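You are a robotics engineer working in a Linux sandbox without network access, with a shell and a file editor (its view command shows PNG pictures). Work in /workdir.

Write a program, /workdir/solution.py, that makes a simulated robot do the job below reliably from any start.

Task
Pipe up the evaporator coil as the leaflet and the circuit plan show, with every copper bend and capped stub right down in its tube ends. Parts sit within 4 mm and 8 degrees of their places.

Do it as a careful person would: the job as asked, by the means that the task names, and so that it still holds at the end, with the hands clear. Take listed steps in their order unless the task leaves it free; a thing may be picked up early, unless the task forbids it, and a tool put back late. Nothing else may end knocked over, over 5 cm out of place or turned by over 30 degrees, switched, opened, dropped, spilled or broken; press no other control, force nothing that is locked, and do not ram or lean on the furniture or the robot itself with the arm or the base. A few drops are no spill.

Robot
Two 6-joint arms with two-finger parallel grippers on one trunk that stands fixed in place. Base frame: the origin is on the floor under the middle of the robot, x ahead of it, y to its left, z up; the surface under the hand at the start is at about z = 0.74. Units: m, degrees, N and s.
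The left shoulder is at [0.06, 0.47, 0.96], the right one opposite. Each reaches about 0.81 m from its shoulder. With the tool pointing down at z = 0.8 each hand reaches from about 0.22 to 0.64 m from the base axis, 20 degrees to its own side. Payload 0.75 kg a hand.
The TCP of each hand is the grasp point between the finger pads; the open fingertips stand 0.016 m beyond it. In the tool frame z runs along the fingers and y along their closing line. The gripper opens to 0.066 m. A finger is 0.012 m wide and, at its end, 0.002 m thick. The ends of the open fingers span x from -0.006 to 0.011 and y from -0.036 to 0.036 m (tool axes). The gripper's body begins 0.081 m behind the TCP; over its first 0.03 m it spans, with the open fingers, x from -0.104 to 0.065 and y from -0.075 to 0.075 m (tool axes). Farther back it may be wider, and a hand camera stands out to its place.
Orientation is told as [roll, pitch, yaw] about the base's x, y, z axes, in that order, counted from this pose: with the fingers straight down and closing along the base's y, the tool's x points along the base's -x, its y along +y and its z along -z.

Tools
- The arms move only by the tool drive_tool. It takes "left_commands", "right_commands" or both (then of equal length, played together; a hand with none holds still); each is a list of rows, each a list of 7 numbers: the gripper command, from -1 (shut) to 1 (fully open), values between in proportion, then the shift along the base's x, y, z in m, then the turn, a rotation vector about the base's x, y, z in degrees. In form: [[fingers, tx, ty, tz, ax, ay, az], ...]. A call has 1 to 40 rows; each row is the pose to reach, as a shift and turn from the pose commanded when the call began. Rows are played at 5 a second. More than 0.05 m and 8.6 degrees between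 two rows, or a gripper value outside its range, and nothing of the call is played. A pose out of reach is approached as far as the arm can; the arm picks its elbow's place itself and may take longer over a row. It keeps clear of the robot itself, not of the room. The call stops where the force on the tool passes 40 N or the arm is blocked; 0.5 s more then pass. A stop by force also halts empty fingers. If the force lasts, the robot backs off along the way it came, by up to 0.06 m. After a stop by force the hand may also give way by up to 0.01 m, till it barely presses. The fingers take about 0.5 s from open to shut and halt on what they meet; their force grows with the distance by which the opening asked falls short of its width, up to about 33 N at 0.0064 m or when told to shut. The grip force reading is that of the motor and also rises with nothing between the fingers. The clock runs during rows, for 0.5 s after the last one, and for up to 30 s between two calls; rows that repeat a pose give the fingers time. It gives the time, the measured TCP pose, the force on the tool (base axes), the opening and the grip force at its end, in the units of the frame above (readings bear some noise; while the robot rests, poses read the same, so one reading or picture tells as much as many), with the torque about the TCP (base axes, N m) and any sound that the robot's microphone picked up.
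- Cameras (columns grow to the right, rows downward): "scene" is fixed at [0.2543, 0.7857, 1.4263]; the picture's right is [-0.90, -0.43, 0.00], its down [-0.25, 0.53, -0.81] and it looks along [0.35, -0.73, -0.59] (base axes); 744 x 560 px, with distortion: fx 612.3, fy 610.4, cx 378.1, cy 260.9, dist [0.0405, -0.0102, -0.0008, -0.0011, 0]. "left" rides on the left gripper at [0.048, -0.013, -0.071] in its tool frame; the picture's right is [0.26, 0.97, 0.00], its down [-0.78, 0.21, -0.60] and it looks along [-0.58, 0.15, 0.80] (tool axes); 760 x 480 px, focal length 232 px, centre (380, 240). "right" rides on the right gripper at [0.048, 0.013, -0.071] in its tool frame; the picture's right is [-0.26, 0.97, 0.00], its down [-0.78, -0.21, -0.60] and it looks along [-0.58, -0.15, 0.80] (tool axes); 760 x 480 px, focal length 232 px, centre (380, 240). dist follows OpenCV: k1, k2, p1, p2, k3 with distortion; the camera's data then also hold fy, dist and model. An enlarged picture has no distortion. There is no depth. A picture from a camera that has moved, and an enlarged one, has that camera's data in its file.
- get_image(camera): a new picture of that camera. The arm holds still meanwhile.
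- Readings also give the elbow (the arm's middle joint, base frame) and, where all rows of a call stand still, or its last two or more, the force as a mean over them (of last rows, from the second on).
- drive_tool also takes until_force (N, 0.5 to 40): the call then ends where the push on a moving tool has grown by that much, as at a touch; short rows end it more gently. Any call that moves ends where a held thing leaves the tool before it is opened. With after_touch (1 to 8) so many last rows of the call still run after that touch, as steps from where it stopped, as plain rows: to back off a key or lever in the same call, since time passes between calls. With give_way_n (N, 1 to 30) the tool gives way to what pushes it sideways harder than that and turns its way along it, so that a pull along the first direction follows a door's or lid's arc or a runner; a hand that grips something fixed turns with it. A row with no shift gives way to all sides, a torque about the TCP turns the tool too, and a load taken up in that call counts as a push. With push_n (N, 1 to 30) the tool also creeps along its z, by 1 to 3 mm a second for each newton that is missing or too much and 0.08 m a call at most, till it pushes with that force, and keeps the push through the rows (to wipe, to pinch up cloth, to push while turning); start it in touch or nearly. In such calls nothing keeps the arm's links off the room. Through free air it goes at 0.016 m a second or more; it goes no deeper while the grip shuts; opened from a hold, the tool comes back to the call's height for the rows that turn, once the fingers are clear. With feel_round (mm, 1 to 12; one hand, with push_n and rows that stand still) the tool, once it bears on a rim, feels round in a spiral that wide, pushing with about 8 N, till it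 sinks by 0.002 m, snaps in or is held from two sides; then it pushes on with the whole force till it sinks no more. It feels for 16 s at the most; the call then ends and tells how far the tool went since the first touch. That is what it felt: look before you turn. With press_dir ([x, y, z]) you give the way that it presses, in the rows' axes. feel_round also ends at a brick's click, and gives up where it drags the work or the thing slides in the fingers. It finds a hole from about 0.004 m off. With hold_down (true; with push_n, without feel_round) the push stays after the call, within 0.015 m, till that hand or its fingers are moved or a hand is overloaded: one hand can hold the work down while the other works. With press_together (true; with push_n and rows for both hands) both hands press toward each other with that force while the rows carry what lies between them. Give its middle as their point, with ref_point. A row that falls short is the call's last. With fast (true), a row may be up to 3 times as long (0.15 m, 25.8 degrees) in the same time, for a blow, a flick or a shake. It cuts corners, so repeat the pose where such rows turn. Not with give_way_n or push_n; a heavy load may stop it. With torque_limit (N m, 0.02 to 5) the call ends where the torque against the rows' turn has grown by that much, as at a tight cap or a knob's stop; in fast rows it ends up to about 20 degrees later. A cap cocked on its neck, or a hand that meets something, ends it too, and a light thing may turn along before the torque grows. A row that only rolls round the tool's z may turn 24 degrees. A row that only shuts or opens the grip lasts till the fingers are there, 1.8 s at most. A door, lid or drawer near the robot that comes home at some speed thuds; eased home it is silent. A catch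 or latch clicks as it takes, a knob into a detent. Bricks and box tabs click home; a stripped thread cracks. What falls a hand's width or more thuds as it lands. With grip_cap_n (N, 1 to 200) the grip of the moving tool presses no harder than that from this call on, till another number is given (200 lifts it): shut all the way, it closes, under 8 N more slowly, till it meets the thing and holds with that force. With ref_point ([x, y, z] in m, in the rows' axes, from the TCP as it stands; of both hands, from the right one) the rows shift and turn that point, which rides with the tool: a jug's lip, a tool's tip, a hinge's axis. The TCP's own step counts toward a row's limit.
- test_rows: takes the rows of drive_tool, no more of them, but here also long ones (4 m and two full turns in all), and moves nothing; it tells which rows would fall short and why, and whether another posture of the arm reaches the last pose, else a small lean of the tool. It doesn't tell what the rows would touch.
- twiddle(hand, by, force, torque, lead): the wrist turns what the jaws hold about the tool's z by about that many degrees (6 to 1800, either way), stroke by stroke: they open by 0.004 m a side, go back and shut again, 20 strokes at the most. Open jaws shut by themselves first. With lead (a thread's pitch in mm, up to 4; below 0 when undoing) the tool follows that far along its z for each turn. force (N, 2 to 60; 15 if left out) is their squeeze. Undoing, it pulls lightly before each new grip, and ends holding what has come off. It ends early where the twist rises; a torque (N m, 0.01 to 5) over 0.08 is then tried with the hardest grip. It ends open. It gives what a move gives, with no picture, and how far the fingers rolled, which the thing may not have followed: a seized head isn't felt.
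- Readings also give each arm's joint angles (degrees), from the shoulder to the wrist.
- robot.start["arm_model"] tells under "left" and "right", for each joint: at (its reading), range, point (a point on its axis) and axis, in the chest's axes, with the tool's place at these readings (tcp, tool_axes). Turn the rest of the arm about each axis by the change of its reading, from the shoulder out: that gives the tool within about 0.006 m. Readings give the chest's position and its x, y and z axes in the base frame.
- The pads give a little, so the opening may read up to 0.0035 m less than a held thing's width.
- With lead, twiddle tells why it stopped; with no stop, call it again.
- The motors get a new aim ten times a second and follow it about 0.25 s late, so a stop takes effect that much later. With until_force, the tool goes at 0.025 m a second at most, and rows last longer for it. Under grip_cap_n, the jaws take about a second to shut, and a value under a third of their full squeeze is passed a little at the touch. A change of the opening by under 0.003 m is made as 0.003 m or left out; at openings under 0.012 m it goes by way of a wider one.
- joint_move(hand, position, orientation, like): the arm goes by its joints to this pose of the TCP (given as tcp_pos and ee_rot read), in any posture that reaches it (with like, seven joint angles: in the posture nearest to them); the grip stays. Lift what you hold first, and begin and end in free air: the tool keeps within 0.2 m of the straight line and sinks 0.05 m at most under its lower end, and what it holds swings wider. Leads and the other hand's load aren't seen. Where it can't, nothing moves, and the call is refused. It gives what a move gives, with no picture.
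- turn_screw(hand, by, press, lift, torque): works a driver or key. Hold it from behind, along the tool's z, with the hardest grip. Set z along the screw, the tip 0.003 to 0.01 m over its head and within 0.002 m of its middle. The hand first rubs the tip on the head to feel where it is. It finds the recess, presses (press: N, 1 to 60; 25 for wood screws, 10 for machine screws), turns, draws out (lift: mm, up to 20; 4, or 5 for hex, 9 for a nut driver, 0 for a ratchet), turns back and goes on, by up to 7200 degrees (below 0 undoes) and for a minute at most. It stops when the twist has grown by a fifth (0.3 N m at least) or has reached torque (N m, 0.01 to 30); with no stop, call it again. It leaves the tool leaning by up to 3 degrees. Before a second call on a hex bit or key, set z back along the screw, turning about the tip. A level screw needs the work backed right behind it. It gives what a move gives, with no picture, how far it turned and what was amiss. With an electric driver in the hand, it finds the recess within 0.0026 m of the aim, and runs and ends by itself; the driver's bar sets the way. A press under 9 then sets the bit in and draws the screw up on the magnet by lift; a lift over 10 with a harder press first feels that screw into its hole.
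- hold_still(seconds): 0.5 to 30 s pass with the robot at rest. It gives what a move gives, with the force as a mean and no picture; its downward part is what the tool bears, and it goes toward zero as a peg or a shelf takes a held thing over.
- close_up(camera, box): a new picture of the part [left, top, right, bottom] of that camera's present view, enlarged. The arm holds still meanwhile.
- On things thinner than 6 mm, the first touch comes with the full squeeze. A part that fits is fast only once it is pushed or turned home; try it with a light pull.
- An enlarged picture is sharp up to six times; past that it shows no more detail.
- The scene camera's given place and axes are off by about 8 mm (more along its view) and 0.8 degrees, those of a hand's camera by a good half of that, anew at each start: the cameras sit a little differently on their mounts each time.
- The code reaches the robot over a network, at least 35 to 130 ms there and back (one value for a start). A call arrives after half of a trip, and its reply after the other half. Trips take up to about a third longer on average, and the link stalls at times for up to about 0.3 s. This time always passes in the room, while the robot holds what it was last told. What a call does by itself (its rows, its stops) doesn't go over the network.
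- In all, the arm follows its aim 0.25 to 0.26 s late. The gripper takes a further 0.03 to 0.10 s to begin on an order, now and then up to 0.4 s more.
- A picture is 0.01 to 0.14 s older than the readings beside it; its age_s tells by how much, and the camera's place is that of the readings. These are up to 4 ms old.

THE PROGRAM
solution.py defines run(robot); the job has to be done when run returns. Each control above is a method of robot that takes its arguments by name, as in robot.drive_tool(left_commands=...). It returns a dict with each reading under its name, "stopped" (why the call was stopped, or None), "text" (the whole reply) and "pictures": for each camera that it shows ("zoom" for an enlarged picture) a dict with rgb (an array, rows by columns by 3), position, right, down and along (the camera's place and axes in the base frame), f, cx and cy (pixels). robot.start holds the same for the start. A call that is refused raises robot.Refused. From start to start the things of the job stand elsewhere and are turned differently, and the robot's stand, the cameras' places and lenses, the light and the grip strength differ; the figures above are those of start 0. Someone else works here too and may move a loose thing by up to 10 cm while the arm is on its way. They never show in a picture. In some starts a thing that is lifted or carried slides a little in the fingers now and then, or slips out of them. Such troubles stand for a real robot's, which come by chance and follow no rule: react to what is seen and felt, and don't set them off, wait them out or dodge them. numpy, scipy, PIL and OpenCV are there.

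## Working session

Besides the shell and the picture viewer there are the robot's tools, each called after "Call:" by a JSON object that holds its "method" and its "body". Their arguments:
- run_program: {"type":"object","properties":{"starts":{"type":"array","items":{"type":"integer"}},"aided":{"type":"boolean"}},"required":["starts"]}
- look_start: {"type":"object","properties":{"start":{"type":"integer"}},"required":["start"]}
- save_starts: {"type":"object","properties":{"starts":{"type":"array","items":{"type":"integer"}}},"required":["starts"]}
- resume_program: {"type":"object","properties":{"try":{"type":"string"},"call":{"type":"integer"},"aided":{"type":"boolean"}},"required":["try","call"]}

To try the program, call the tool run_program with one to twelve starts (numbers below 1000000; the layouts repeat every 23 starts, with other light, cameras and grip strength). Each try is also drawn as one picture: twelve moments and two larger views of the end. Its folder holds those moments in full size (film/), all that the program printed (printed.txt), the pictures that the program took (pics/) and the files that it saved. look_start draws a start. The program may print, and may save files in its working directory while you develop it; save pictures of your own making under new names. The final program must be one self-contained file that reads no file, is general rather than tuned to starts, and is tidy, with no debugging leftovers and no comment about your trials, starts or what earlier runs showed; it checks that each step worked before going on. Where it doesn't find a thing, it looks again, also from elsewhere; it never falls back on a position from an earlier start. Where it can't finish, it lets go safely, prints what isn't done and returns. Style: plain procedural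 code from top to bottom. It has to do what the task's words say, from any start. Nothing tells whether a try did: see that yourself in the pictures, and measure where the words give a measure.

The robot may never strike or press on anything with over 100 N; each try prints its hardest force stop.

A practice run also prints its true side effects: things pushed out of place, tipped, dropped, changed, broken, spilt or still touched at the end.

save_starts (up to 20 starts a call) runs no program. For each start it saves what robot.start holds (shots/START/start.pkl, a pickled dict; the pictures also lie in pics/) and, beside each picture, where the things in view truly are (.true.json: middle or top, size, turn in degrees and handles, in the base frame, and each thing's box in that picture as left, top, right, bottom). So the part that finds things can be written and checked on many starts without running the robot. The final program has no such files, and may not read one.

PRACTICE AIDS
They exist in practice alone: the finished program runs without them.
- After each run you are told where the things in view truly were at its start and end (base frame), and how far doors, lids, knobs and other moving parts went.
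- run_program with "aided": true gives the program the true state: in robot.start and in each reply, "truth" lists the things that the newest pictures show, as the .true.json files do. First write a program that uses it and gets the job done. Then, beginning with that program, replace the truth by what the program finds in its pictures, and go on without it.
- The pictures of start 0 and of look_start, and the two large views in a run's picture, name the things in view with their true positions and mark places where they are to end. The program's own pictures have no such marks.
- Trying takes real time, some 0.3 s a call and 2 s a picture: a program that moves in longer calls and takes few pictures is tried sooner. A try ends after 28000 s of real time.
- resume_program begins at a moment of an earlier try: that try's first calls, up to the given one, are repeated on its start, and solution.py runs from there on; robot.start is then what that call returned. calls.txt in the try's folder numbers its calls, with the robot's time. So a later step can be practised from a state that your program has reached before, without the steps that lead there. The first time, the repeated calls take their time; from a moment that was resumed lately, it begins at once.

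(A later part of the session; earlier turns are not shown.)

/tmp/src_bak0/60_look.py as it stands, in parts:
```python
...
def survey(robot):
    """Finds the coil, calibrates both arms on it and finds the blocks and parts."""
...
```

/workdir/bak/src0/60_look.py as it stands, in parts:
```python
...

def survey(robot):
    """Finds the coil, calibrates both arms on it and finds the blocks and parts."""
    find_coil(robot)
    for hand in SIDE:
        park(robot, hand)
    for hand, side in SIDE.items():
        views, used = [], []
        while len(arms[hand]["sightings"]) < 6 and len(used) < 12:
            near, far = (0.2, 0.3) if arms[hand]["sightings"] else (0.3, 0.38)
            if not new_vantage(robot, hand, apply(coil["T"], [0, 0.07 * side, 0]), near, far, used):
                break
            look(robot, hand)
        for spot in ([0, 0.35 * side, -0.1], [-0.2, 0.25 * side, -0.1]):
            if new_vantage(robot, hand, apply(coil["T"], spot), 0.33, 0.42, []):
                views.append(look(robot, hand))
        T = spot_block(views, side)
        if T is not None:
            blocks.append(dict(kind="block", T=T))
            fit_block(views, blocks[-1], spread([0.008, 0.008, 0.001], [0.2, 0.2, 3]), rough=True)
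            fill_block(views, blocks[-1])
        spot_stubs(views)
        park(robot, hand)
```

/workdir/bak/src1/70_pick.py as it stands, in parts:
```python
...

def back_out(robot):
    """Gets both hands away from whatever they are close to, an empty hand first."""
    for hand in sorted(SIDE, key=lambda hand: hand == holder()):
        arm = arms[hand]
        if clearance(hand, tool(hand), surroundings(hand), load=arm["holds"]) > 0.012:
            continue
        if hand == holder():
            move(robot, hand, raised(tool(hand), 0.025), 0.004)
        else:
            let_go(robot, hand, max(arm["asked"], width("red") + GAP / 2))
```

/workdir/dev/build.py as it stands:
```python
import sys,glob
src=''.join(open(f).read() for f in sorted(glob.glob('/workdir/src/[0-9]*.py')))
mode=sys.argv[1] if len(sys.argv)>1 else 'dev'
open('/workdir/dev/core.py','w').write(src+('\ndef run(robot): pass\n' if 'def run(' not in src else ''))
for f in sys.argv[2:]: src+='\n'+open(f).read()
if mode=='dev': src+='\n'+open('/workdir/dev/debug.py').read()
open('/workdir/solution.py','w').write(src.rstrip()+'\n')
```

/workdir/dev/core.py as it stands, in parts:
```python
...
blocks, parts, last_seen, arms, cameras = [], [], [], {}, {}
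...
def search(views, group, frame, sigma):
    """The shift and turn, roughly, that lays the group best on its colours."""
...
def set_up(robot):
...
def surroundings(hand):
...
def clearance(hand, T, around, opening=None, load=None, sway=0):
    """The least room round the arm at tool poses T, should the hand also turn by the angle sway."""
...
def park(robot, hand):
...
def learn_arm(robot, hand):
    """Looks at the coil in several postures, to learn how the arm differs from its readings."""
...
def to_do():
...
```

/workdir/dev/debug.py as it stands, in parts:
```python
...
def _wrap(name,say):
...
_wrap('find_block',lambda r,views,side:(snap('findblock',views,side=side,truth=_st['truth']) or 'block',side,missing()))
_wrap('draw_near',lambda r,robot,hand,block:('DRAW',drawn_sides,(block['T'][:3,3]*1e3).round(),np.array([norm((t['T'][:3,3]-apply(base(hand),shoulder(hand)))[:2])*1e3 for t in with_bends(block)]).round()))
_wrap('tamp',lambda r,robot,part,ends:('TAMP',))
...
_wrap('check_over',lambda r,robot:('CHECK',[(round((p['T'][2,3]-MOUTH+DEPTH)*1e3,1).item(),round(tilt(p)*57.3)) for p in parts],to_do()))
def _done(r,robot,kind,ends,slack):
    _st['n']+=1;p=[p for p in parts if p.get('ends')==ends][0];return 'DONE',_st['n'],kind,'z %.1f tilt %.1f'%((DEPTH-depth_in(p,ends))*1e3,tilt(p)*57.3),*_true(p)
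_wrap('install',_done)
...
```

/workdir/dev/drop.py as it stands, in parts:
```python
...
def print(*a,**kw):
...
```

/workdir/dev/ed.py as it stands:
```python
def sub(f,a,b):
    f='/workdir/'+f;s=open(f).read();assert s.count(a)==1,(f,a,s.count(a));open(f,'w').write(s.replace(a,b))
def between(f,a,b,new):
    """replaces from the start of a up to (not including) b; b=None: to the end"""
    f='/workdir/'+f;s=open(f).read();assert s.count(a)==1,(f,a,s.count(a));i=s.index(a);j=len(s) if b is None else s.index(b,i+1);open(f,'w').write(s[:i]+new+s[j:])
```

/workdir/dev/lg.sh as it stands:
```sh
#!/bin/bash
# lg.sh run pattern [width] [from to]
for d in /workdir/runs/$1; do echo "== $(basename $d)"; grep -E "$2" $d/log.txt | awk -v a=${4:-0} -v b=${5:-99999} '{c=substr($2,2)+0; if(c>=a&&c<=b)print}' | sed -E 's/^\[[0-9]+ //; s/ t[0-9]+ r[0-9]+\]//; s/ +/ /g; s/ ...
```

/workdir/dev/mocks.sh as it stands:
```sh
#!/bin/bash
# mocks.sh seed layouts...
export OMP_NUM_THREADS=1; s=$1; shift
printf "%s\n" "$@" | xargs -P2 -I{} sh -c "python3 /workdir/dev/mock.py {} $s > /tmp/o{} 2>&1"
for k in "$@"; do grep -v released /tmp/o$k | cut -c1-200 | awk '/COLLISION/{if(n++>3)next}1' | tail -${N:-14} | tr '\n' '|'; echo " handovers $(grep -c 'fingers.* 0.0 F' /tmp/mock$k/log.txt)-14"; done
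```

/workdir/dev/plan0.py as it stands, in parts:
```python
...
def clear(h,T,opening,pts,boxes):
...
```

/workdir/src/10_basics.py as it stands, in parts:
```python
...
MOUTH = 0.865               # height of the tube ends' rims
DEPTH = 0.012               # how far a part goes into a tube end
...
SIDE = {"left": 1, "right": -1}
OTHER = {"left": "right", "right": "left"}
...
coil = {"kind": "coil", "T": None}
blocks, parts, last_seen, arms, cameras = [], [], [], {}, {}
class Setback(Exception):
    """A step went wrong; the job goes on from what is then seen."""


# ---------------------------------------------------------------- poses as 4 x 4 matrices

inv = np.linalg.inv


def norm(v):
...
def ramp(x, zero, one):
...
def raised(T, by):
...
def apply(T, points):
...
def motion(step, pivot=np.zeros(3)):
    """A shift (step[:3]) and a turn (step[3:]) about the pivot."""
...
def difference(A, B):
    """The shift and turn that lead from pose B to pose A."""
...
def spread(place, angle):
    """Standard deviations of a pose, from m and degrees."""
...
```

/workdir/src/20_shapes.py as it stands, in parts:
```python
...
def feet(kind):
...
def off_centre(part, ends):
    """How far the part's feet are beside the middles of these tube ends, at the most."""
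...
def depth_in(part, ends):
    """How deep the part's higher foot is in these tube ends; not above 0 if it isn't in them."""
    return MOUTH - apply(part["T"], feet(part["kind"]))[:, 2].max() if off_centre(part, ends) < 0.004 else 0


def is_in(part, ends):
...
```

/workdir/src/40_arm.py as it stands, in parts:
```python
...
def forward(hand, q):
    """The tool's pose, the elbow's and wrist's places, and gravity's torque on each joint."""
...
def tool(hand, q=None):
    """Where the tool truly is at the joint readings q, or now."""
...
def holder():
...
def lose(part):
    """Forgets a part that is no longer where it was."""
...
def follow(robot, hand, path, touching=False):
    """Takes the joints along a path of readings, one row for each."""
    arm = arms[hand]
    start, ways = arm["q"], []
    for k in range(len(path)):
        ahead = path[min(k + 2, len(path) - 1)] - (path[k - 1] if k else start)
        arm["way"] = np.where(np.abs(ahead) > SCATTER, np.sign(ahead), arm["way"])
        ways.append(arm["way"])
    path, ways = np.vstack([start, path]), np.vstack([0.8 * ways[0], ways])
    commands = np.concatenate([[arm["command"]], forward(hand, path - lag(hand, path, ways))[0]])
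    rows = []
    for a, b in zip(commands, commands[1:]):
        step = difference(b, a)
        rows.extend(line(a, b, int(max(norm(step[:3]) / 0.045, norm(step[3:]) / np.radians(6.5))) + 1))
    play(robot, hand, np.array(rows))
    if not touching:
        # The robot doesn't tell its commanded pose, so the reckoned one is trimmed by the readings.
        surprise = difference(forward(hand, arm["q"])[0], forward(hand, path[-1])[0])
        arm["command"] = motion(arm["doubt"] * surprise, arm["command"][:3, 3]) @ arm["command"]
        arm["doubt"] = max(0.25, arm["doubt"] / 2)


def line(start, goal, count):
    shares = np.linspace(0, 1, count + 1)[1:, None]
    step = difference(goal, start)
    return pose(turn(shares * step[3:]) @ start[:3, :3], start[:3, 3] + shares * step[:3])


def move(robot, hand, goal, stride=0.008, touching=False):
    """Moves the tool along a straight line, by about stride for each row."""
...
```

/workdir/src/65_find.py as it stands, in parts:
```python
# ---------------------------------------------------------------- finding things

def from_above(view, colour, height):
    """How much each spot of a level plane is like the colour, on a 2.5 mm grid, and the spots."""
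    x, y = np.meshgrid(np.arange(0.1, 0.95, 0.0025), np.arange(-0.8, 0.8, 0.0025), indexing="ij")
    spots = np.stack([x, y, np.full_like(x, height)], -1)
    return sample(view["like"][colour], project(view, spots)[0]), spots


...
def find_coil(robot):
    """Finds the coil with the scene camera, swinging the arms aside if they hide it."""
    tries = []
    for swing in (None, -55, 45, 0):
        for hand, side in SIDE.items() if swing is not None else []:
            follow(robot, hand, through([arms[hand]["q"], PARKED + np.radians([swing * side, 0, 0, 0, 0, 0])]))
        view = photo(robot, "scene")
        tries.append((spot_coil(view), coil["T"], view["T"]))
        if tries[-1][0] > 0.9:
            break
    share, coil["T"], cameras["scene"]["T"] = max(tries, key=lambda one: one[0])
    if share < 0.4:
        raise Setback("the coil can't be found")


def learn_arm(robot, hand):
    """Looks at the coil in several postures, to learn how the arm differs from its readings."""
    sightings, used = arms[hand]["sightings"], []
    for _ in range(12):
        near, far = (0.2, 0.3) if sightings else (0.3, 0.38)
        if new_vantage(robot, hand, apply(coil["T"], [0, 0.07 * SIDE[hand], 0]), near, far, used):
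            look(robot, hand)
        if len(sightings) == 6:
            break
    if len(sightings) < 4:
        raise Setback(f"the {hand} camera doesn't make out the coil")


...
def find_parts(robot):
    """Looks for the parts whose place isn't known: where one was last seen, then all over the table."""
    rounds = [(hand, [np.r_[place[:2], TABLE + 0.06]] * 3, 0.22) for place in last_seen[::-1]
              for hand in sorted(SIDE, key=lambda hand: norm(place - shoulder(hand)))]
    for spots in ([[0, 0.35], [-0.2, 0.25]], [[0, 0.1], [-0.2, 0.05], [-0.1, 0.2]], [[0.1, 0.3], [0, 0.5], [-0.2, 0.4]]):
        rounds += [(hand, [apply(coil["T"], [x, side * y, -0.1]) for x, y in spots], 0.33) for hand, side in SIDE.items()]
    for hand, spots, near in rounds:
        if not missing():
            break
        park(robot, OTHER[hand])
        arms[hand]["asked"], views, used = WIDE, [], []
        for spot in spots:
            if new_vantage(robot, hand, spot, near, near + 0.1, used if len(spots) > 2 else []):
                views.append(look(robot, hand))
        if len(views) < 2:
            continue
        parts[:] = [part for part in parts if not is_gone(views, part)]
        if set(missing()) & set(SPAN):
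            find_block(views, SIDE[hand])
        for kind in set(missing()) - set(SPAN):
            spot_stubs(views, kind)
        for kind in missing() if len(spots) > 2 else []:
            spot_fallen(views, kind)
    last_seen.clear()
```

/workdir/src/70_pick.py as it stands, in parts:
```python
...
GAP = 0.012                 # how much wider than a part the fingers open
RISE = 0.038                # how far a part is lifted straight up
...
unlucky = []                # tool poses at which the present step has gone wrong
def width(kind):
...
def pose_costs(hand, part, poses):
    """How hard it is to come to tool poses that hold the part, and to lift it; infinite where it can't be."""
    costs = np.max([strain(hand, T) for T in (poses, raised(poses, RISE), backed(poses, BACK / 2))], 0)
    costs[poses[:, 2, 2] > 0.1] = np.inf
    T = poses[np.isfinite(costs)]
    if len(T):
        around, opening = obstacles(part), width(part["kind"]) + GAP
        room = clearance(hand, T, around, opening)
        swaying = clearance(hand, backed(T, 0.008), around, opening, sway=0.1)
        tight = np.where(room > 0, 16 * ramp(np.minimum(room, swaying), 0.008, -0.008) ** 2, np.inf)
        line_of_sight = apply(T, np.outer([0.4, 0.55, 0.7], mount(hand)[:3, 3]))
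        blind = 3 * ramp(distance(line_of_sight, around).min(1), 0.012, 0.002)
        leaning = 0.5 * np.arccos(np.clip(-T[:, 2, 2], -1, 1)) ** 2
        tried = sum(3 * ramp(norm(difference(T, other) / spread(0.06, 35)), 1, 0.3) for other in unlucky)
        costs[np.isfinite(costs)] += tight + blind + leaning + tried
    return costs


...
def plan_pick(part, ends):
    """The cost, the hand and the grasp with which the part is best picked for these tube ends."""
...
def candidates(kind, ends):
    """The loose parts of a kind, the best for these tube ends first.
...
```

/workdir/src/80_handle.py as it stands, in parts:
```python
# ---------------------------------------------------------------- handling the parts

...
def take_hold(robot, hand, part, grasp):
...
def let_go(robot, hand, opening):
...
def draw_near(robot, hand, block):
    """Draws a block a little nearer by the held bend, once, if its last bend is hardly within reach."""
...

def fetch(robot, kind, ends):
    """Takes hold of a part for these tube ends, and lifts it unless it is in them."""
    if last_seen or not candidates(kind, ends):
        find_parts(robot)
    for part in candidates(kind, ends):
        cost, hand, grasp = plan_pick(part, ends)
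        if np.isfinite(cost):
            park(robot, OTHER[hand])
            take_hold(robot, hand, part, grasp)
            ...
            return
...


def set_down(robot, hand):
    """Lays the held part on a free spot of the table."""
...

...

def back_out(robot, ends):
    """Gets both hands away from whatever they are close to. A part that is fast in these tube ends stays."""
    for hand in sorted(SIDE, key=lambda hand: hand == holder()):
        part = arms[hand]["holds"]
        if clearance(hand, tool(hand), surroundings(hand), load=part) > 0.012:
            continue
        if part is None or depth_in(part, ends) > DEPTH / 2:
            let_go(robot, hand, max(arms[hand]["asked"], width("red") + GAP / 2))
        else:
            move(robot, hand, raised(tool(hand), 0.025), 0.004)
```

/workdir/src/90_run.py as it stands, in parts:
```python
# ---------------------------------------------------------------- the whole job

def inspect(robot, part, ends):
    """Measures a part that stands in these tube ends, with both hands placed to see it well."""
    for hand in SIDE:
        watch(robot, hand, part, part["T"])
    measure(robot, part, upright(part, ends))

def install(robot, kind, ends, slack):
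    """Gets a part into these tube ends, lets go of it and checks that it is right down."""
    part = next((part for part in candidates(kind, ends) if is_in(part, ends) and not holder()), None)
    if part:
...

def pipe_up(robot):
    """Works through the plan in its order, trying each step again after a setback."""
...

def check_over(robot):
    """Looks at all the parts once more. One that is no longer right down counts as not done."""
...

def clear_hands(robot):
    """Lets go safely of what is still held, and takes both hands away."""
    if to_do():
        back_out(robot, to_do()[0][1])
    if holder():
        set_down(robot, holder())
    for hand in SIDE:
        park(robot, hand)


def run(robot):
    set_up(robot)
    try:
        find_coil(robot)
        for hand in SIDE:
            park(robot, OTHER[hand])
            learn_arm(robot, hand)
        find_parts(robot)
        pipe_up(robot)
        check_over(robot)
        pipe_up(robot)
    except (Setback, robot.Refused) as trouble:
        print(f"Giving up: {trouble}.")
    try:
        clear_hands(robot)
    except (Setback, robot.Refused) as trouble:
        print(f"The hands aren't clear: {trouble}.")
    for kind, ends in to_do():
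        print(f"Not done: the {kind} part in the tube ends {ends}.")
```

View /tmp/m.jpg

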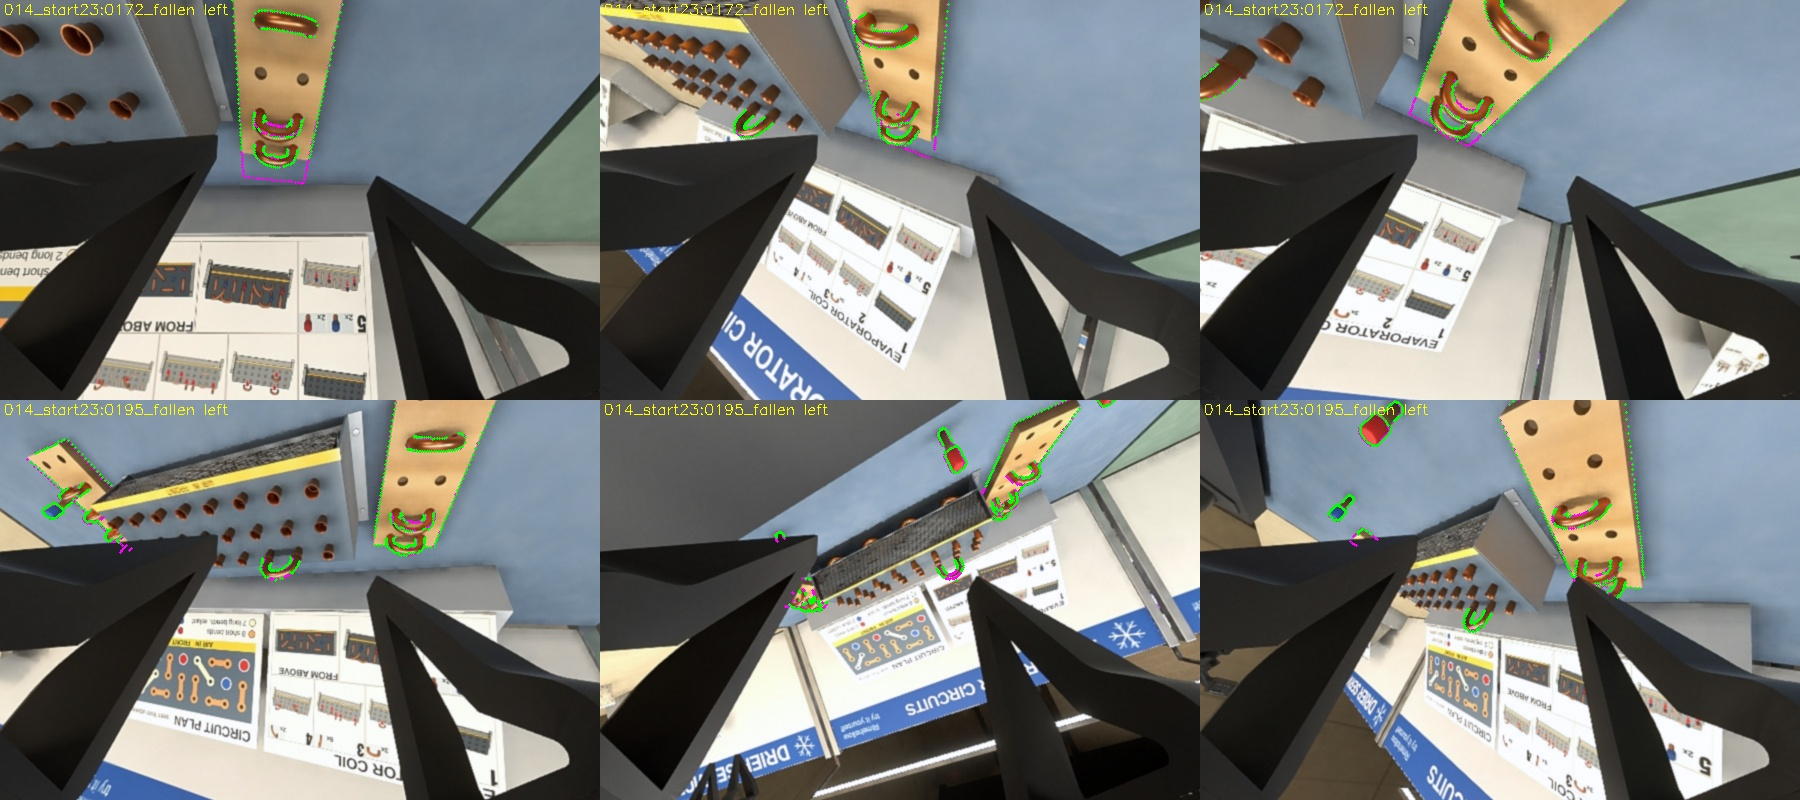

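```bash
cd /workdir && cp -r src bak/src2 && python3 - <<'E'
import sys; sys.path.insert(0,'dev')
from ed import *
# closed fingers and repeated failures
sub('src/70_pick.py','''        room = clearance(hand, T, around, opening)
''','''        room = np.minimum(clearance(hand, T, around, opening), clearance(hand, T, around, width(part["kind"])))
''')
sub('src/70_pick.py','''        tried = sum(3 * ramp(norm(difference(T, other) / spread(0.06, 35)), 1, 0.3) for other in unlucky)
        costs[np.isfinite(costs)] += tight + blind + leaning + tried
''','''        tried = sum(ramp(norm(difference(T, other) / spread(0.06, 35)), 1, 0.3) for other in unlucky)
        costs[np.isfinite(costs)] += tight + blind + leaning + np.where(tried < 2.5, 3 * tried, np.inf)
''')
sub('src/20_shapes.py','''    return MOUTH - apply(part["T"], feet(part["kind"]))[:, 2].max() if off_centre(part, ends) < 0.004 else 0
''','''    depth = MOUTH - apply(part["T"], feet(part["kind"]))[:, 2].max()
    return depth if off_centre(part, ends) < 0.003 + min(depth, DEPTH) / 2 else 0
''')
between('src/40_arm.py','''    if not touching:
        # The robot''','def line(','''    if touching:
        return
    surprise = difference(forward(hand, arm["q"])[0], forward(hand, path[-1])[0])
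    if norm(surprise[:3]) > 0.009 and arm["doubt"] < 0.5:
        arm["doubt"] = 1
        raise Setback(f"the {hand} arm was held up")
    # The robot doesn't tell its commanded pose, so the reckoned one is trimmed by the readings.
    arm["command"] = motion(arm["doubt"] * surprise, arm["command"][:3, 3]) @ arm["command"]
    arm["doubt"] = max(0.25, arm["doubt"] / 2)


''')
between('src/80_handle.py','def back_out','# ------' if False else None,'''def back_out(robot, ends):
    """Gets both hands away from whatever they are close to. A part that is fast stays where it is."""
    for hand in sorted(SIDE, key=lambda hand: hand == holder()):
        part, start = arms[hand]["holds"], tool(hand)
        if clearance(hand, start, surroundings(hand), load=part) > 0.012:
            continue
        if part is not None and depth_in(part, ends) < DEPTH / 2:
            move(robot, hand, raised(start, 0.025), 0.004, touching=True)
            if tool(hand)[2, 3] > start[2, 3] + 0.01:
                continue
            move(robot, hand, start, touching=True)
        let_go(robot, hand, max(arms[hand]["asked"], width("red") + GAP / 2))


''')
between('src/80_handle.py','def fetch','def set_down','''def choose(robot, kind, ends):
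    """A part for these tube ends, with the hand and the grasp for it. If there is none, it looks again."""
    for _ in range(4):
        if last_seen or not candidates(kind, ends):
            find_parts(robot)
        for part in candidates(kind, ends):
            cost, hand, grasp = plan_pick(part, ends)
            if np.isfinite(cost):
                return part, hand, grasp
        for part in [] if unlucky else candidates(kind, ends):
            lose(part)
        unlucky.clear()
    raise DeadEnd(f"no {kind} part is found within reach")


def fetch(robot, kind, ends):
    """Takes hold of a part for these tube ends, and lifts it unless it is in them."""
    part, hand, grasp = choose(robot, kind, ends)
    park(robot, OTHER[hand])
    take_hold(robot, hand, part, grasp)
    if "block" in part:
        draw_near(robot, hand, part.pop("block"))
    if not is_in(part, ends):
        move(robot, hand, raised(tool(hand), RISE), 0.003)


''')
sub('src/10_basics.py','''the job goes on from what is then seen."""

''','''the job goes on from what is then seen."""


class DeadEnd(Exception):
    """The job can't be finished."""

''')
sub('src/65_find.py','raise Setback("the coil can\'t be found")','raise DeadEnd("the coil can\'t be found")')
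sub('src/65_find.py','raise Setback(f"the {hand} camera doesn','raise DeadEnd(f"the {hand} camera doesn')
between('src/65_find.py','''    for spots in ([[0, 0.35]''','''    for hand, spots, near''','''    rounds += [(hand, [apply(coil["T"], [x, side * y, -0.1]) for x, y in spots], 0.33)
               for spots in SEARCH_SPOTS for hand, side in SIDE.items()]
''')
sub('src/65_find.py','''finding things

''','''finding things

# Where a hand looks for parts, round by round: (x, y) from the coil's middle, with y to the hand's own side.
SEARCH_SPOTS = [[(0, 0.35), (-0.2, 0.25)], [(0, 0.1), (-0.2, 0.05), (-0.1, 0.2)],
                [(0.1, 0.3), (0, 0.5), (-0.2, 0.4)], [(-0.3, 0), (-0.32, 0.1), (-0.28, 0.25)]]


''')
E
grep -h -E "^\[.*(travel|  move)" runs/013_*/log.txt | python3 -c "
import sys,re,numpy as np
E=[]
for l in sys.stdin:
    m=re.search(r'err \[([^\]]*)\]',l)
    if m: E.append((np.linalg.norm([float(x) for x in m.group(1).split()][:3]),'travel' in l,l[:60]))
for t in (True,False):
    e=sorted([x for x in E if x[1]==t],reverse=True);print(len(e),[(round(x[0],1),x[2].split()[1]) for x in e[:12]])
"
```

```text
362 [(np.float64(5.2), 'c11'), (np.float64(4.4), 'c97'), (np.float64(4.3), 'c97'), (np.float64(4.3), 'c28'), (np.float64(3.7), 'c28'), (np.float64(3.6), 'c53'), (np.float64(3.3), 'c298'), (np.float64(3.2), 'c30'), (np.float64(3.2), 'c265'), (np.float64(3.1), 'c329'), (np.float64(3.1), 'c156'), (np.float64(3.1), 'c5')]
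437 [(np.float64(8.1), 'c744'), (np.float64(7.6), 'c750'), (np.float64(6.1), 'c119'), (np.float64(5.8), 'c327'), (np.float64(5.0), 'c736'), (np.float64(4.5), 'c115'), (np.float64(4.5), 'c604'), (np.float64(4.4), 'c661'), (np.float64(4.3), 'c369'), (np.float64(4.2), 'c748'), (np.float64(4.2), 'c749'), (np.float64(4.0), 'c213')]
```

```bash
cd /workdir && python3 - <<'E'
import sys; sys.path.insert(0,'dev')
from ed import *
sub('src/80_handle.py','def back_out(robot, ends):','def back_out(robot):')
sub('src/80_handle.py','part is not None and depth_in(part, ends) < DEPTH / 2','part is not None and depth_in(part, to_do()[0][1]) < DEPTH / 2')
between('src/90_run.py','def install','''    part = next(''','''def survey(robot):
    """Learns how the arms differ from their readings, and finds the parts."""
    for hand in SIDE:
        park(robot, OTHER[hand])
        learn_arm(robot, hand)
    find_parts(robot)


def install(robot):
    """Gets the plan's next part into its tube ends, lets go of it and checks that it is right down."""
    (kind, ends), slack = to_do()[0], 1.25 if len(setbacks) < 2 else 1.8
''')
between('src/90_run.py','def pipe_up','def check_over','''def persist(robot, step):
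    """Runs a step till it goes through, backing out after each setback."""
    setbacks.clear()
    unlucky.clear()
    while len(setbacks) < 14:
        try:
            if setbacks:
                back_out(robot)
            return step(robot)
        except (Setback, robot.Refused) as trouble:
            print(f"Setback: {trouble}.")
            setbacks.append(trouble)
            unlucky[:] = unlucky[-6:] + [tool(hand) for hand in SIDE]
    raise DeadEnd("a step keeps going wrong")


''')
between('src/90_run.py','def clear_hands',None,'''def clear_hands(robot):
    """Lets go safely of what is still held, and takes both hands away."""
    back_out(robot)
    if holder():
        set_down(robot, holder())
    for hand in SIDE:
        park(robot, hand)


def run(robot):
    set_up(robot)
    try:
        persist(robot, find_coil)
        persist(robot, survey)
        for _ in range(3):
            while to_do():
                persist(robot, install)
            persist(robot, check_over)
            if not to_do():
                break
    except DeadEnd as trouble:
        print(f"Giving up: {trouble}.")
    try:
        persist(robot, clear_hands)
    except DeadEnd as trouble:
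        print(f"The hands aren't clear: {trouble}.")
    for kind, ends in to_do():
        print(f"Not done: the {kind} part in the tube ends {ends}.")
''')
sub('src/90_run.py','''the whole job

''','''the whole job

setbacks = []               # what has gone wrong in the present step


''')
sub('dev/debug.py','''def _done(r,robot,kind,ends,slack):
    _st['n']+=1;''','''_install=install
def install(robot):
    r=to_do()[0];_install(robot);return r
def _done(r,robot):
    kind,ends=r;_st['n']+=1;''')
sub('dev/debug.py',"_wrap('draw_near',lambda r,robot,hand,block:('DRAW',","_wrap('draw_near',lambda r,robot,hand,block:('DRAW' if drawn_sides else 'nodraw',")
E
python3 dev/build.py dev && N=6 dev/mocks.sh 3 6 11 && DROP=0.02 N=10 dev/mocks.sh 3 1 8
```

```text
MOCK 6 3 seated 14 sim 1068 pics 282 real 104| handovers 15-14
MOCK 11 3 seated 14 sim 1021 pics 273 real 94| handovers 14-14
Setback: a part slipped out of the fingers.|Setback: a part isn't where it was.|DROP short [0.36 0.3 ]|Setback: a part slipped out of the fingers.|DROP short [ 0.28 -0.02]|Setback: a part slipped out of the fingers.|DROP long [0.37 0.01]|Setback: a part slipped out of the fingers.|Setback: a part isn't where it was.|MOCK 1 3 seated 14 sim 2527 pics 552 real 318| handovers 36-14
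Setback: a part slipped out of the fingers.|DROP short [0.39 0.23]|Setback: a part slipped out of the fingers.|DROP short [0.34 0.01]|Setback: a part slipped out of the fingers.|DROP short [ 0.3  -0.16]|Setback: a part slipped out of the fingers.|DROP long [ 0.31 -0.26]|Setback: a part slipped out of the fingers.|MOCK 8 3 seated 14 sim 1853 pics 442 real 222| handovers 29-14
```

Call:
{"method": "run_program", "body": {"starts": [12,13,14,15,16,17,18,19]}}

```text
start 12: the program ran to its end; ended at 1388 s after 803 calls; force stops 0; side effects: none; picture: runs/015_start12/film.png
truly, at the start (base frame, m): short return bend middle [0.582, 0.33, 0.776], turned -100.0 degrees; short return bend middle [0.631, 0.322, 0.776], turned -100.0 degrees; short return bend middle [0.681, 0.313, 0.776], turned -100.0 degrees; short return bend middle [0.73, 0.304, 0.776], turned -100.0 degrees; short return bend middle [0.779, 0.296, 0.776], turned -100.0 degrees; red inlet stub middle [0.4, 0.31, 0.771], turned -32.0 degrees; red inlet stub middle [0.34, 0.268, 0.771], turned -16.0 degrees; short return bend middle [0.485, -0.347, 0.776], turned -97.0 degrees; short return bend middle [0.535, -0.354, 0.776], turned -97.0 degrees; short return bend middle [0.584, -0.36, 0.776], turned -97.0 degrees; long crossover bend middle [0.634, -0.366, 0.782], turned -97.0 degrees; long crossover bend middle [0.683, -0.372, 0.782], turned -97.0 degrees; blue outlet stub middle [0.382, -0.249, 0.771], turned -168.0 degrees; blue outlet stub middle [0.313, -0.274, 0.771], turned -133.0 degrees; drilled bend block middle [0.559, -0.357, 0.75], turned -97.0 degrees
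truly, at the end (base frame, m): short return bend middle [0.629, 0.051, 0.882], turned -100.0 degrees; short return bend middle [0.531, 0.069, 0.882], turned -100.0 degrees; short return bend middle [0.584, -0.068, 0.881], turned 171.0 degrees; short return bend middle [0.593, -0.017, 0.882], turned 170.0 degrees; short return bend middle [0.619, 0.129, 0.881], turned 170.0 degrees; red inlet stub middle [0.545, 0.142, 0.884], turned 67.0 degrees; red inlet stub middle [0.511, -0.056, 0.884], turned -137.0 degrees; short return bend middle [0.596, -0.146, 0.881], turned -100.0 degrees; short return bend middle [0.526, -0.109, 0.881], turned 170.0 degrees; short return bend middle [0.508, -0.207, 0.881], turned -10.0 degrees; long crossover bend middle [0.548, 0.015, 0.887], turned -145.0 degrees; long crossover bend middle [0.562, -0.191, 0.887], turned -55.0 degrees; blue outlet stub middle [0.586, 0.083, 0.884], turned 92.0 degrees; blue outlet stub middle [0.494, -0.154, 0.884], turned 66.0 degrees; drilled bend block middle [0.561, -0.357, 0.75], turned -97.0 degrees
Setback: the part missed its tube ends.
Setback: the part isn't right down yet.
Setback: the part missed its tube ends.

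start 13: the program ran to its end; ended at 1411 s after 817 calls; force stops 0; side effects: none; picture: runs/015_start13/film.png
truly, at the start (base frame, m): short return bend middle [0.569, 0.362, 0.776], turned -95.0 degrees; short return bend middle [0.619, 0.358, 0.776], turned -95.0 degrees; short return bend middle [0.669, 0.353, 0.776], turned -95.0 degrees; short return bend middle [0.718, 0.349, 0.776], turned -95.0 degrees; short return bend middle [0.768, 0.344, 0.776], turned -95.0 degrees; red inlet stub middle [0.43, 0.393, 0.771], turned 124.0 degrees; red inlet stub middle [0.445, 0.269, 0.771], turned 23.0 degrees; short return bend middle [0.532, -0.315, 0.776], turned -75.0 degrees; short return bend middle [0.58, -0.302, 0.776], turned -75.0 degrees; short return bend middle [0.628, -0.289, 0.776], turned -75.0 degrees; long crossover bend middle [0.676, -0.276, 0.782], turned -75.0 degrees; long crossover bend middle [0.725, -0.263, 0.782], turned -75.0 degrees; blue outlet stub middle [0.291, -0.11, 0.771], turned -29.0 degrees; blue outlet stub middle [0.313, -0.298, 0.771], turned 40.0 degrees; drilled bend block middle [0.644, 0.355, 0.75], turned -95.0 degrees
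truly, at the end (base frame, m): short return bend middle [0.651, 0.119, 0.882], turned -95.0 degrees; short return bend middle [0.551, 0.127, 0.882], turned -95.0 degrees; short return bend middle [0.617, -0.004, 0.881], turned -4.0 degrees; short return bend middle [0.621, 0.046, 0.881], turned 175.0 degrees; short return bend middle [0.634, 0.197, 0.882], turned 176.0 degrees; red inlet stub middle [0.559, 0.201, 0.884], turned -116.0 degrees; red inlet stub middle [0.542, 0.002, 0.884], turned 102.0 degrees; short return bend middle [0.634, -0.081, 0.882], turned -94.0 degrees; short return bend middle [0.563, -0.05, 0.882], turned -5.0 degrees; short return bend middle [0.554, -0.15, 0.881], turned -5.0 degrees; long crossover bend middle [0.573, 0.075, 0.887], turned 40.0 degrees; long crossover bend middle [0.606, -0.129, 0.887], turned -49.0 degrees; blue outlet stub middle [0.605, 0.147, 0.884], turned -9.0 degrees; blue outlet stub middle [0.535, -0.097, 0.884], turned -157.0 degrees
Setback: the part has slid too far in the fingers.
Setback: the left arm was stopped: stopped in row 5 (left hand): the held thing left the tool; the commanded pose is now the measured one.
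Setback: the part isn't right down yet.

start 14: the program ran to its end; ended at 1600 s after 907 calls; force stops 0; side effects: none; picture: runs/015_start14/film.png
truly, at the start (base frame, m): short return bend middle [0.579, 0.312, 0.776], turned -96.0 degrees; short return bend middle [0.629, 0.306, 0.776], turned -96.0 degrees; short return bend middle [0.679, 0.301, 0.776], turned -96.0 degrees; short return bend middle [0.728, 0.296, 0.776], turned -96.0 degrees; short return bend middle [0.778, 0.291, 0.776], turned -96.0 degrees; red inlet stub middle [0.642, 0.451, 0.771], turned -99.0 degrees; red inlet stub middle [0.48, 0.15, 0.771], turned 158.0 degrees; short return bend middle [0.524, -0.361, 0.776], turned -90.0 degrees; short return bend middle [0.574, -0.362, 0.776], turned -90.0 degrees; short return bend middle [0.624, -0.362, 0.776], turned -90.0 degrees; long crossover bend middle [0.674, -0.362, 0.782], turned -90.0 degrees; long crossover bend middle [0.724, -0.363, 0.782], turned -90.0 degrees; blue outlet stub middle [0.361, -0.247, 0.771], turned 115.0 degrees; blue outlet stub middle [0.393, -0.204, 0.771], turned 51.0 degrees; blue buffer capacitor middle [0.587, 0.999, 0.768], turned -96.0 degrees
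truly, at the end (base frame, m): short return bend middle [0.664, 0.077, 0.881], turned -97.0 degrees; short return bend middle [0.564, 0.087, 0.881], turned -96.0 degrees; short return bend middle [0.626, -0.045, 0.881], turned 175.0 degrees; short return bend middle [0.632, 0.006, 0.882], turned 174.0 degrees; short return bend middle [0.647, 0.155, 0.882], turned 174.0 degrees; red inlet stub middle [0.573, 0.161, 0.884], turned -139.0 degrees; red inlet stub middle [0.553, -0.038, 0.884], turned 118.0 degrees; short return bend middle [0.642, -0.122, 0.882], turned -96.0 degrees; short return bend middle [0.571, -0.09, 0.881], turned 174.0 degrees; short return bend middle [0.561, -0.19, 0.882], turned -6.0 degrees; long crossover bend middle [0.584, 0.035, 0.887], turned -141.0 degrees; long crossover bend middle [0.613, -0.17, 0.887], turned -50.0 degrees; blue outlet stub middle [0.541, -0.137, 0.884], turned -125.0 degrees; blue outlet stub middle [0.617, 0.106, 0.884], turned -28.0 degrees; drilled bend block middle [0.601, -0.362, 0.75], turned -91.0 degrees
Setback: the part has slid too far in the fingers.
Setback: the part has slid too far in the fingers.
Setback: the part has slid too far in the fingers.
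Setback: the part has slid too far in the fingers.

start 15: the program ran to its end; ended at 1275 s after 747 calls; force stops 0; side effects: none; picture: runs/015_start15/film.png
truly, at the start (base frame, m): short return bend middle [0.565, 0.34, 0.776], turned -100.0 degrees; short return bend middle [0.614, 0.331, 0.776], turned -100.0 degrees; short return bend middle [0.663, 0.322, 0.776], turned -100.0 degrees; short return bend middle [0.712, 0.313, 0.776], turned -100.0 degrees; short return bend middle [0.761, 0.304, 0.776], turned -100.0 degrees; red inlet stub middle [0.342, 0.32, 0.771], turned -90.0 degrees; red inlet stub middle [0.395, 0.292, 0.771], turned 46.0 degrees; short return bend middle [0.482, -0.351, 0.776], turned -94.0 degrees; short return bend middle [0.532, -0.354, 0.776], turned -94.0 degrees; short return bend middle [0.581, -0.357, 0.776], turned -94.0 degrees; long crossover bend middle [0.631, -0.361, 0.782], turned -94.0 degrees; long crossover bend middle [0.681, -0.364, 0.782], turned -94.0 degrees; blue outlet stub middle [0.441, -0.261, 0.771], turned 82.0 degrees; blue outlet stub middle [0.228, -0.353, 0.771], turned 160.0 degrees; drilled bend block middle [0.638, 0.327, 0.75], turned -100.0 degrees
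truly, at the end (base frame, m): short return bend middle [0.62, 0.108, 0.881], turned -96.0 degrees; short return bend middle [0.521, 0.118, 0.881], turned -96.0 degrees; short return bend middle [0.583, -0.014, 0.881], turned 174.0 degrees; short return bend middle [0.588, 0.036, 0.881], turned 175.0 degrees; short return bend middle [0.602, 0.186, 0.882], turned 175.0 degrees; red inlet stub middle [0.528, 0.192, 0.884], turned 51.0 degrees; red inlet stub middle [0.508, -0.005, 0.884], turned 127.0 degrees; short return bend middle [0.601, -0.091, 0.881], turned 84.0 degrees; short return bend middle [0.529, -0.059, 0.881], turned 174.0 degrees; short return bend middle [0.52, -0.159, 0.882], turned -5.0 degrees; long crossover bend middle [0.54, 0.066, 0.887], turned -141.0 degrees; long crossover bend middle [0.572, -0.138, 0.887], turned -50.0 degrees; blue outlet stub middle [0.573, 0.137, 0.885], turned 103.0 degrees; blue outlet stub middle [0.499, -0.106, 0.884], turned -60.0 degrees; drilled bend block middle [0.558, -0.356, 0.75], turned -94.0 degrees

start 16: the program ran to its end; ended at 1294 s after 767 calls; force stops 0; side effects: none; picture: runs/015_start16/film.png
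truly, at the start (base frame, m): short return bend middle [0.509, 0.42, 0.776], turned -87.0 degrees; short return bend middle [0.559, 0.423, 0.776], turned -87.0 degrees; short return bend middle [0.609, 0.425, 0.776], turned -87.0 degrees; short return bend middle [0.659, 0.428, 0.776], turned -87.0 degrees; short return bend middle [0.708, 0.431, 0.776], turned -87.0 degrees; red inlet stub middle [0.458, 0.523, 0.771], turned -134.0 degrees; red inlet stub middle [0.458, 0.281, 0.771], turned 27.0 degrees; short return bend middle [0.523, -0.247, 0.776], turned -79.0 degrees; short return bend middle [0.573, -0.237, 0.776], turned -79.0 degrees; short return bend middle [0.622, -0.228, 0.776], turned -79.0 degrees; long crossover bend middle [0.671, -0.219, 0.782], turned -79.0 degrees; long crossover bend middle [0.72, -0.21, 0.782], turned -79.0 degrees; blue outlet stub middle [0.344, -0.09, 0.771], turned -33.0 degrees; blue outlet stub middle [0.369, -0.183, 0.771], turned 180.0 degrees; drilled bend block middle [0.584, 0.424, 0.75], turned -87.0 degrees
truly, at the end (base frame, m): short return bend middle [0.616, 0.228, 0.882], turned -86.0 degrees; short return bend middle [0.517, 0.222, 0.881], turned -86.0 degrees; short return bend middle [0.6, 0.102, 0.881], turned 3.0 degrees; short return bend middle [0.597, 0.152, 0.881], turned -176.0 degrees; short return bend middle [0.587, 0.303, 0.882], turned -176.0 degrees; red inlet stub middle [0.512, 0.295, 0.884], turned 66.0 degrees; red inlet stub middle [0.526, 0.097, 0.884], turned -33.0 degrees; short return bend middle [0.63, 0.029, 0.881], turned -86.0 degrees; short return bend middle [0.554, 0.048, 0.881], turned 3.0 degrees; short return bend middle [0.56, -0.052, 0.882], turned 4.0 degrees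; long crossover bend middle [0.546, 0.174, 0.887], turned 48.0 degrees; long crossover bend middle [0.608, -0.023, 0.887], turned -42.0 degrees; blue outlet stub middle [0.566, 0.25, 0.884], turned 69.0 degrees; blue outlet stub middle [0.532, -0.002, 0.884], turned -81.0 degrees; drilled bend block middle [0.585, 0.424, 0.75], turned -87.0 degrees
Setback: the part has slid too far in the fingers.

start 17: the program ran to its end; ended at 1412 s after 808 calls; force stops 0; side effects: none; picture: runs/015_start17/film.png
truly, at the start (base frame, m): short return bend middle [0.478, 0.315, 0.776], turned -86.0 degrees; short return bend middle [0.528, 0.319, 0.776], turned -86.0 degrees; short return bend middle [0.578, 0.322, 0.776], turned -86.0 degrees; short return bend middle [0.628, 0.325, 0.776], turned -86.0 degrees; short return bend middle [0.678, 0.328, 0.776], turned -86.0 degrees; red inlet stub middle [0.33, 0.208, 0.771], turned 84.0 degrees; red inlet stub middle [0.297, 0.288, 0.771], turned 99.0 degrees; short return bend middle [0.546, -0.358, 0.776], turned -80.0 degrees; short return bend middle [0.595, -0.349, 0.776], turned -80.0 degrees; short return bend middle [0.644, -0.341, 0.776], turned -80.0 degrees; long crossover bend middle [0.693, -0.332, 0.782], turned -80.0 degrees; long crossover bend middle [0.743, -0.323, 0.782], turned -80.0 degrees; blue outlet stub middle [0.47, -0.215, 0.771], turned -51.0 degrees; blue outlet stub middle [0.362, -0.289, 0.771], turned 153.0 degrees; drilled bend block middle [0.553, 0.32, 0.75], turned -86.0 degrees
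truly, at the end (base frame, m): short return bend middle [0.617, 0.119, 0.882], turned -86.0 degrees; short return bend middle [0.517, 0.113, 0.881], turned -87.0 degrees; short return bend middle [0.6, -0.006, 0.881], turned 3.0 degrees; short return bend middle [0.597, 0.043, 0.881], turned 3.0 degrees; short return bend middle [0.587, 0.192, 0.882], turned 3.0 degrees; red inlet stub middle [0.526, -0.013, 0.884], turned -173.0 degrees; red inlet stub middle [0.513, 0.187, 0.884], turned -138.0 degrees; short return bend middle [0.63, -0.08, 0.882], turned -86.0 degrees; short return bend middle [0.554, -0.06, 0.881], turned 4.0 degrees; short return bend middle [0.561, -0.16, 0.881], turned 3.0 degrees; long crossover bend middle [0.545, 0.065, 0.887], turned -131.0 degrees; long crossover bend middle [0.608, -0.133, 0.887], turned -41.0 degrees; blue outlet stub middle [0.566, 0.142, 0.884], turned -28.0 degrees; blue outlet stub middle [0.533, -0.111, 0.884], turned 16.0 degrees; drilled bend block middle [0.553, 0.32, 0.75], turned -86.0 degrees
Setback: the left arm was held up.
Setback: the part has slid too far in the fingers.

start 18: the program ran to its end; ended at 1322 s after 776 calls; force stops 0; side effects: none; picture: runs/015_start18/film.png
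truly, at the start (base frame, m): short return bend middle [0.573, 0.256, 0.776], turned -91.0 degrees; short return bend middle [0.623, 0.255, 0.776], turned -91.0 degrees; short return bend middle [0.673, 0.254, 0.776], turned -91.0 degrees; short return bend middle [0.723, 0.253, 0.776], turned -91.0 degrees; short return bend middle [0.773, 0.251, 0.776], turned -91.0 degrees; red inlet stub middle [0.482, 0.365, 0.771], turned 96.0 degrees; red inlet stub middle [0.32, 0.099, 0.771], turned -104.0 degrees; short return bend middle [0.548, -0.355, 0.776], turned -107.0 degrees; short return bend middle [0.596, -0.37, 0.776], turned -107.0 degrees; short return bend middle [0.644, -0.384, 0.776], turned -107.0 degrees; long crossover bend middle [0.692, -0.398, 0.782], turned -107.0 degrees; long crossover bend middle [0.74, -0.413, 0.782], turned -107.0 degrees; blue outlet stub middle [0.448, -0.239, 0.771], turned 82.0 degrees; blue outlet stub middle [0.348, -0.378, 0.771], turned -16.0 degrees; blue buffer capacitor middle [0.484, 0.966, 0.768], turned -91.0 degrees; green liquid receiver middle [0.495, 1.031, 0.791], turned -91.0 degrees
truly, at the end (base frame, m): short return bend middle [0.642, 0.054, 0.881], turned -91.0 degrees; short return bend middle [0.541, 0.055, 0.882], turned -90.0 degrees; short return bend middle [0.615, -0.071, 0.882], turned 180.0 degrees; short return bend middle [0.616, -0.021, 0.881], turned -180.0 degrees; short return bend middle [0.618, 0.13, 0.882], turned 180.0 degrees; red inlet stub middle [0.544, 0.129, 0.884], turned -3.0 degrees; red inlet stub middle [0.541, -0.069, 0.884], turned -103.0 degrees; short return bend middle [0.639, -0.146, 0.882], turned -91.0 degrees; short return bend middle [0.564, -0.12,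 0.882], turned -180.0 degrees; short return bend middle [0.563, -0.22, 0.882], turned 180.0 degrees; long crossover bend middle [0.566, 0.005, 0.887], turned -135.0 degrees; long crossover bend middle [0.614, -0.195, 0.887], turned -46.0 degrees; blue outlet stub middle [0.593, 0.079, 0.884], turned -57.0 degrees; blue outlet stub middle [0.539, -0.169, 0.884], turned -150.0 degrees

start 19: the program ran to its end; ended at 1311 s after 779 calls; force stops 0; side effects: none; picture: runs/015_start19/film.png
truly, at the start (base frame, m): short return bend middle [0.47, 0.328, 0.776], turned -81.0 degrees; short return bend middle [0.52, 0.336, 0.776], turned -81.0 degrees; short return bend middle [0.569, 0.344, 0.776], turned -81.0 degrees; short return bend middle [0.618, 0.352, 0.776], turned -81.0 degrees; short return bend middle [0.668, 0.36, 0.776], turned -81.0 degrees; red inlet stub middle [0.287, 0.393, 0.771], turned -67.0 degrees; red inlet stub middle [0.314, 0.144, 0.771], turned 156.0 degrees; short return bend middle [0.566, -0.319, 0.776], turned -72.0 degrees; short return bend middle [0.613, -0.304, 0.776], turned -72.0 degrees; short return bend middle [0.661, -0.288, 0.776], turned -72.0 degrees; long crossover bend middle [0.708, -0.272, 0.782], turned -72.0 degrees; long crossover bend middle [0.755, -0.256, 0.782], turned -72.0 degrees; blue outlet stub middle [0.51, -0.312, 0.779], turned -72.0 degrees; blue outlet stub middle [0.352, -0.272, 0.771], turned -6.0 degrees; drilled bend block middle [0.544, 0.34, 0.75], turned -81.0 degrees
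truly, at the end (base frame, m): short return bend middle [0.61, 0.136, 0.881], turned -84.0 degrees; short return bend middle [0.51, 0.126, 0.881], turned -85.0 degrees; short return bend middle [0.597, 0.01, 0.881], turned 5.0 degrees; short return bend middle [0.592, 0.059, 0.881], turned 5.0 degrees; short return bend middle [0.578, 0.208, 0.882], turned 6.0 degrees; red inlet stub middle [0.504, 0.201, 0.884], turned 129.0 degrees; red inlet stub middle [0.523, 0.001, 0.885], turned -81.0 degrees; short return bend middle [0.631, -0.063, 0.881], turned -85.0 degrees; short return bend middle [0.553, -0.046, 0.881], turned 6.0 degrees; short return bend middle [0.563, -0.146, 0.882], turned 6.0 degrees; long crossover bend middle [0.54, 0.079, 0.887], turned -129.0 degrees; long crossover bend middle [0.61, -0.115, 0.887], turned -40.0 degrees; blue outlet stub middle [0.534, -0.097, 0.884], turned -151.0 degrees; blue outlet stub middle [0.558, 0.155, 0.884], turned 134.0 degrees; drilled bend block middle [0.544, 0.34, 0.75], turned -81.0 degrees
Setback: the part isn't right down yet.
```

```bash
cd /workdir; ls runs/015_start12 | grep -vE "^(p|s)[0-9]{4}"; dev/lg.sh "015_start*" "SETBACK in install|STOP|FOUND|SETDOWN|STANDUP|DRAW|TAMP|CHECK" 230 | sed -E 's/SETBACK in install/SB/' | sed -E 's/(FOUND [0-9]+ missing \[[^]]*\]).*/\1/; s/TRUE.*//; s/(STOP).*/\1/' | awk '/DRAW/{if(d[$3 $4]++)next} /==/{delete d} 1' | tr '\n' '|' | sed 's/==/\n==/g'
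```

```text
calls.txt
film
film.png
log.txt
moves.pkl
pics
printed.txt
solution.py

== 015_start12|c54 FOUND 14 missing []|c66 DRAW {1} [618 317 742] [567 691 642 592 542]|c107 DRAW {1} [560 -362 741] [519 638 590 542 495]|c154 DRAW {1} [621 319 741] [570 694 645 595]|c261 SB the part missed its tube ends|c302 SB the part isn't right down yet|c317 DRAW {1} [620 318 742] [570]|c516 SB the part missed its tube ends|c576 STANDUP|c690 TAMP|c803 CHECK [(0.5 1) (0.8 6) (0.2 1) (1.4 2) (0.7 3) (0.6 3) (0.6 1) (0.7 3) (0.7 2) (0.5 1) (0.4 1) (0.8 2) (0.4 1) (0.3 0)] []|
== 015_start13|c58 FOUND 14 missing []|c197 SB the part has slid too far in the fingers|c280 drive_tool STOP|c281 SB the left arm was stopped: stopped in row 5 (left hand): the held thing left the tool; the commanded pose is now the measured one|c339 SB the part isn't right down yet|c817 CHECK [(0.4 4) (0.2 2) (0.1 1) (0.6 3) (0.2 3) (0.5 2) (0.1 1) (0.6 2) (0.4 1) (0.3 2) (0.6 1) (0.4 2) (0.2 3) (0.7 3)] []|
== 015_start14|c52 FOUND 14 missing []|c62 DRAW {1} [620 280 741] [578 701 652 602 553]|c70 SB the part has slid too far in the fingers|c119 SB the part has slid too far in the fingers|c167 SB the part has slid too far in the fingers|c249 DRAW {1} [598 -389 742] [546 669 620 571 522]|c290 DRAW {1} [626 285 741] [583 705 656 607]|c331 DRAW {1} [628 285 741] [584 706 657]|c393 DRAW {1} [631 285 740] [587 709]|c437 DRAW {1} [630 285 741] [586]|c479 DRAW {1} [599 -389 741] [547 670 621 572]|c615 DRAW {1} [597 -389 742] [546]|c622 SB the part has slid too far in the fingers|c722 STANDUP|c907 CHECK [(0.6 4) (0.4 3) (0.1 1) (0.5 2) (0.2 0) (0.4 1) (0.5 2) (0.7 3) (0.5 3) (0.4 1) (0.4 2) (0.6 2) (0.3 2) (0.3 3)] []|
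== 015_start15|c61 FOUND 14 missing []|c525 STANDUP|c683 TAMP|c747 CHECK [(0.9 2) (0.6 1) (0.3 1) (0.7 0) (0.3 0) (1.1 1) (1.1 3) (0.3 0) (0.7 0) (0.8 3) (0.5 1) (0.1 0) (1.0 3) (0.8 0)] []|
== 015_start16|c53 FOUND 14 missing []|c482 SB the part has slid too far in the fingers|c748 TAMP|c767 CHECK [(0.4 3) (0.3 1) (0.2 1) (-0.1 1) (0.2 2) (0.4 1) (0.6 3) (0.6 2) (0.3 2) (-0.1 1) (0.2 0) (0.5 3) (0.1 1) (0.0 1)] []|
== 015_start17|c55 FOUND 14 missing []|c481 SB the part has slid too far in the fingers|c579 STANDUP|c649 TAMP|c808 CHECK [(0.3 3) (0.2 1) (0.3 2) (-0.0 1) (0.5 2) (0.3 1) (0.0 1) (0.3 2) (0.1 4) (0.2 1) (0.5 1) (0.2 1) (0.3 2) (0.1 2)] []|
== 015_start18|c51 FOUND 14 missing []|c62 DRAW {1} [624 252 741] [594 713 666 618 571]|c103 DRAW {1} [631 -382 742] [570 685 639 593 548]|c144 DRAW {1} [630 250 741] [601 720 672 625]|c328 DRAW {1} [632 249 741] [604]|c582 STANDUP|c776 CHECK [(0.3 3) (0.1 1) (0.5 1) (1.0 2) (0.3 2) (0.8 2) (0.3 2) (0.5 2) (0.6 3) (0.3 1) (0.3 1) (1.0 1) (0.9 1) (0.6 3)] []|
== 015_start19|c51 FOUND 14 missing []|c142 SB the part isn't right down yet|c572 STANDUP|c779 CHECK [(0.4 3) (0.2 1) (0.2 2) (0.2 0) (0.1 1) (0.3 2) (0.8 3) (0.6 2) (0.0 1) (0.3 2) (0.7 3) (0.3 1) (0.2 1) (0.1 3)] []|
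```

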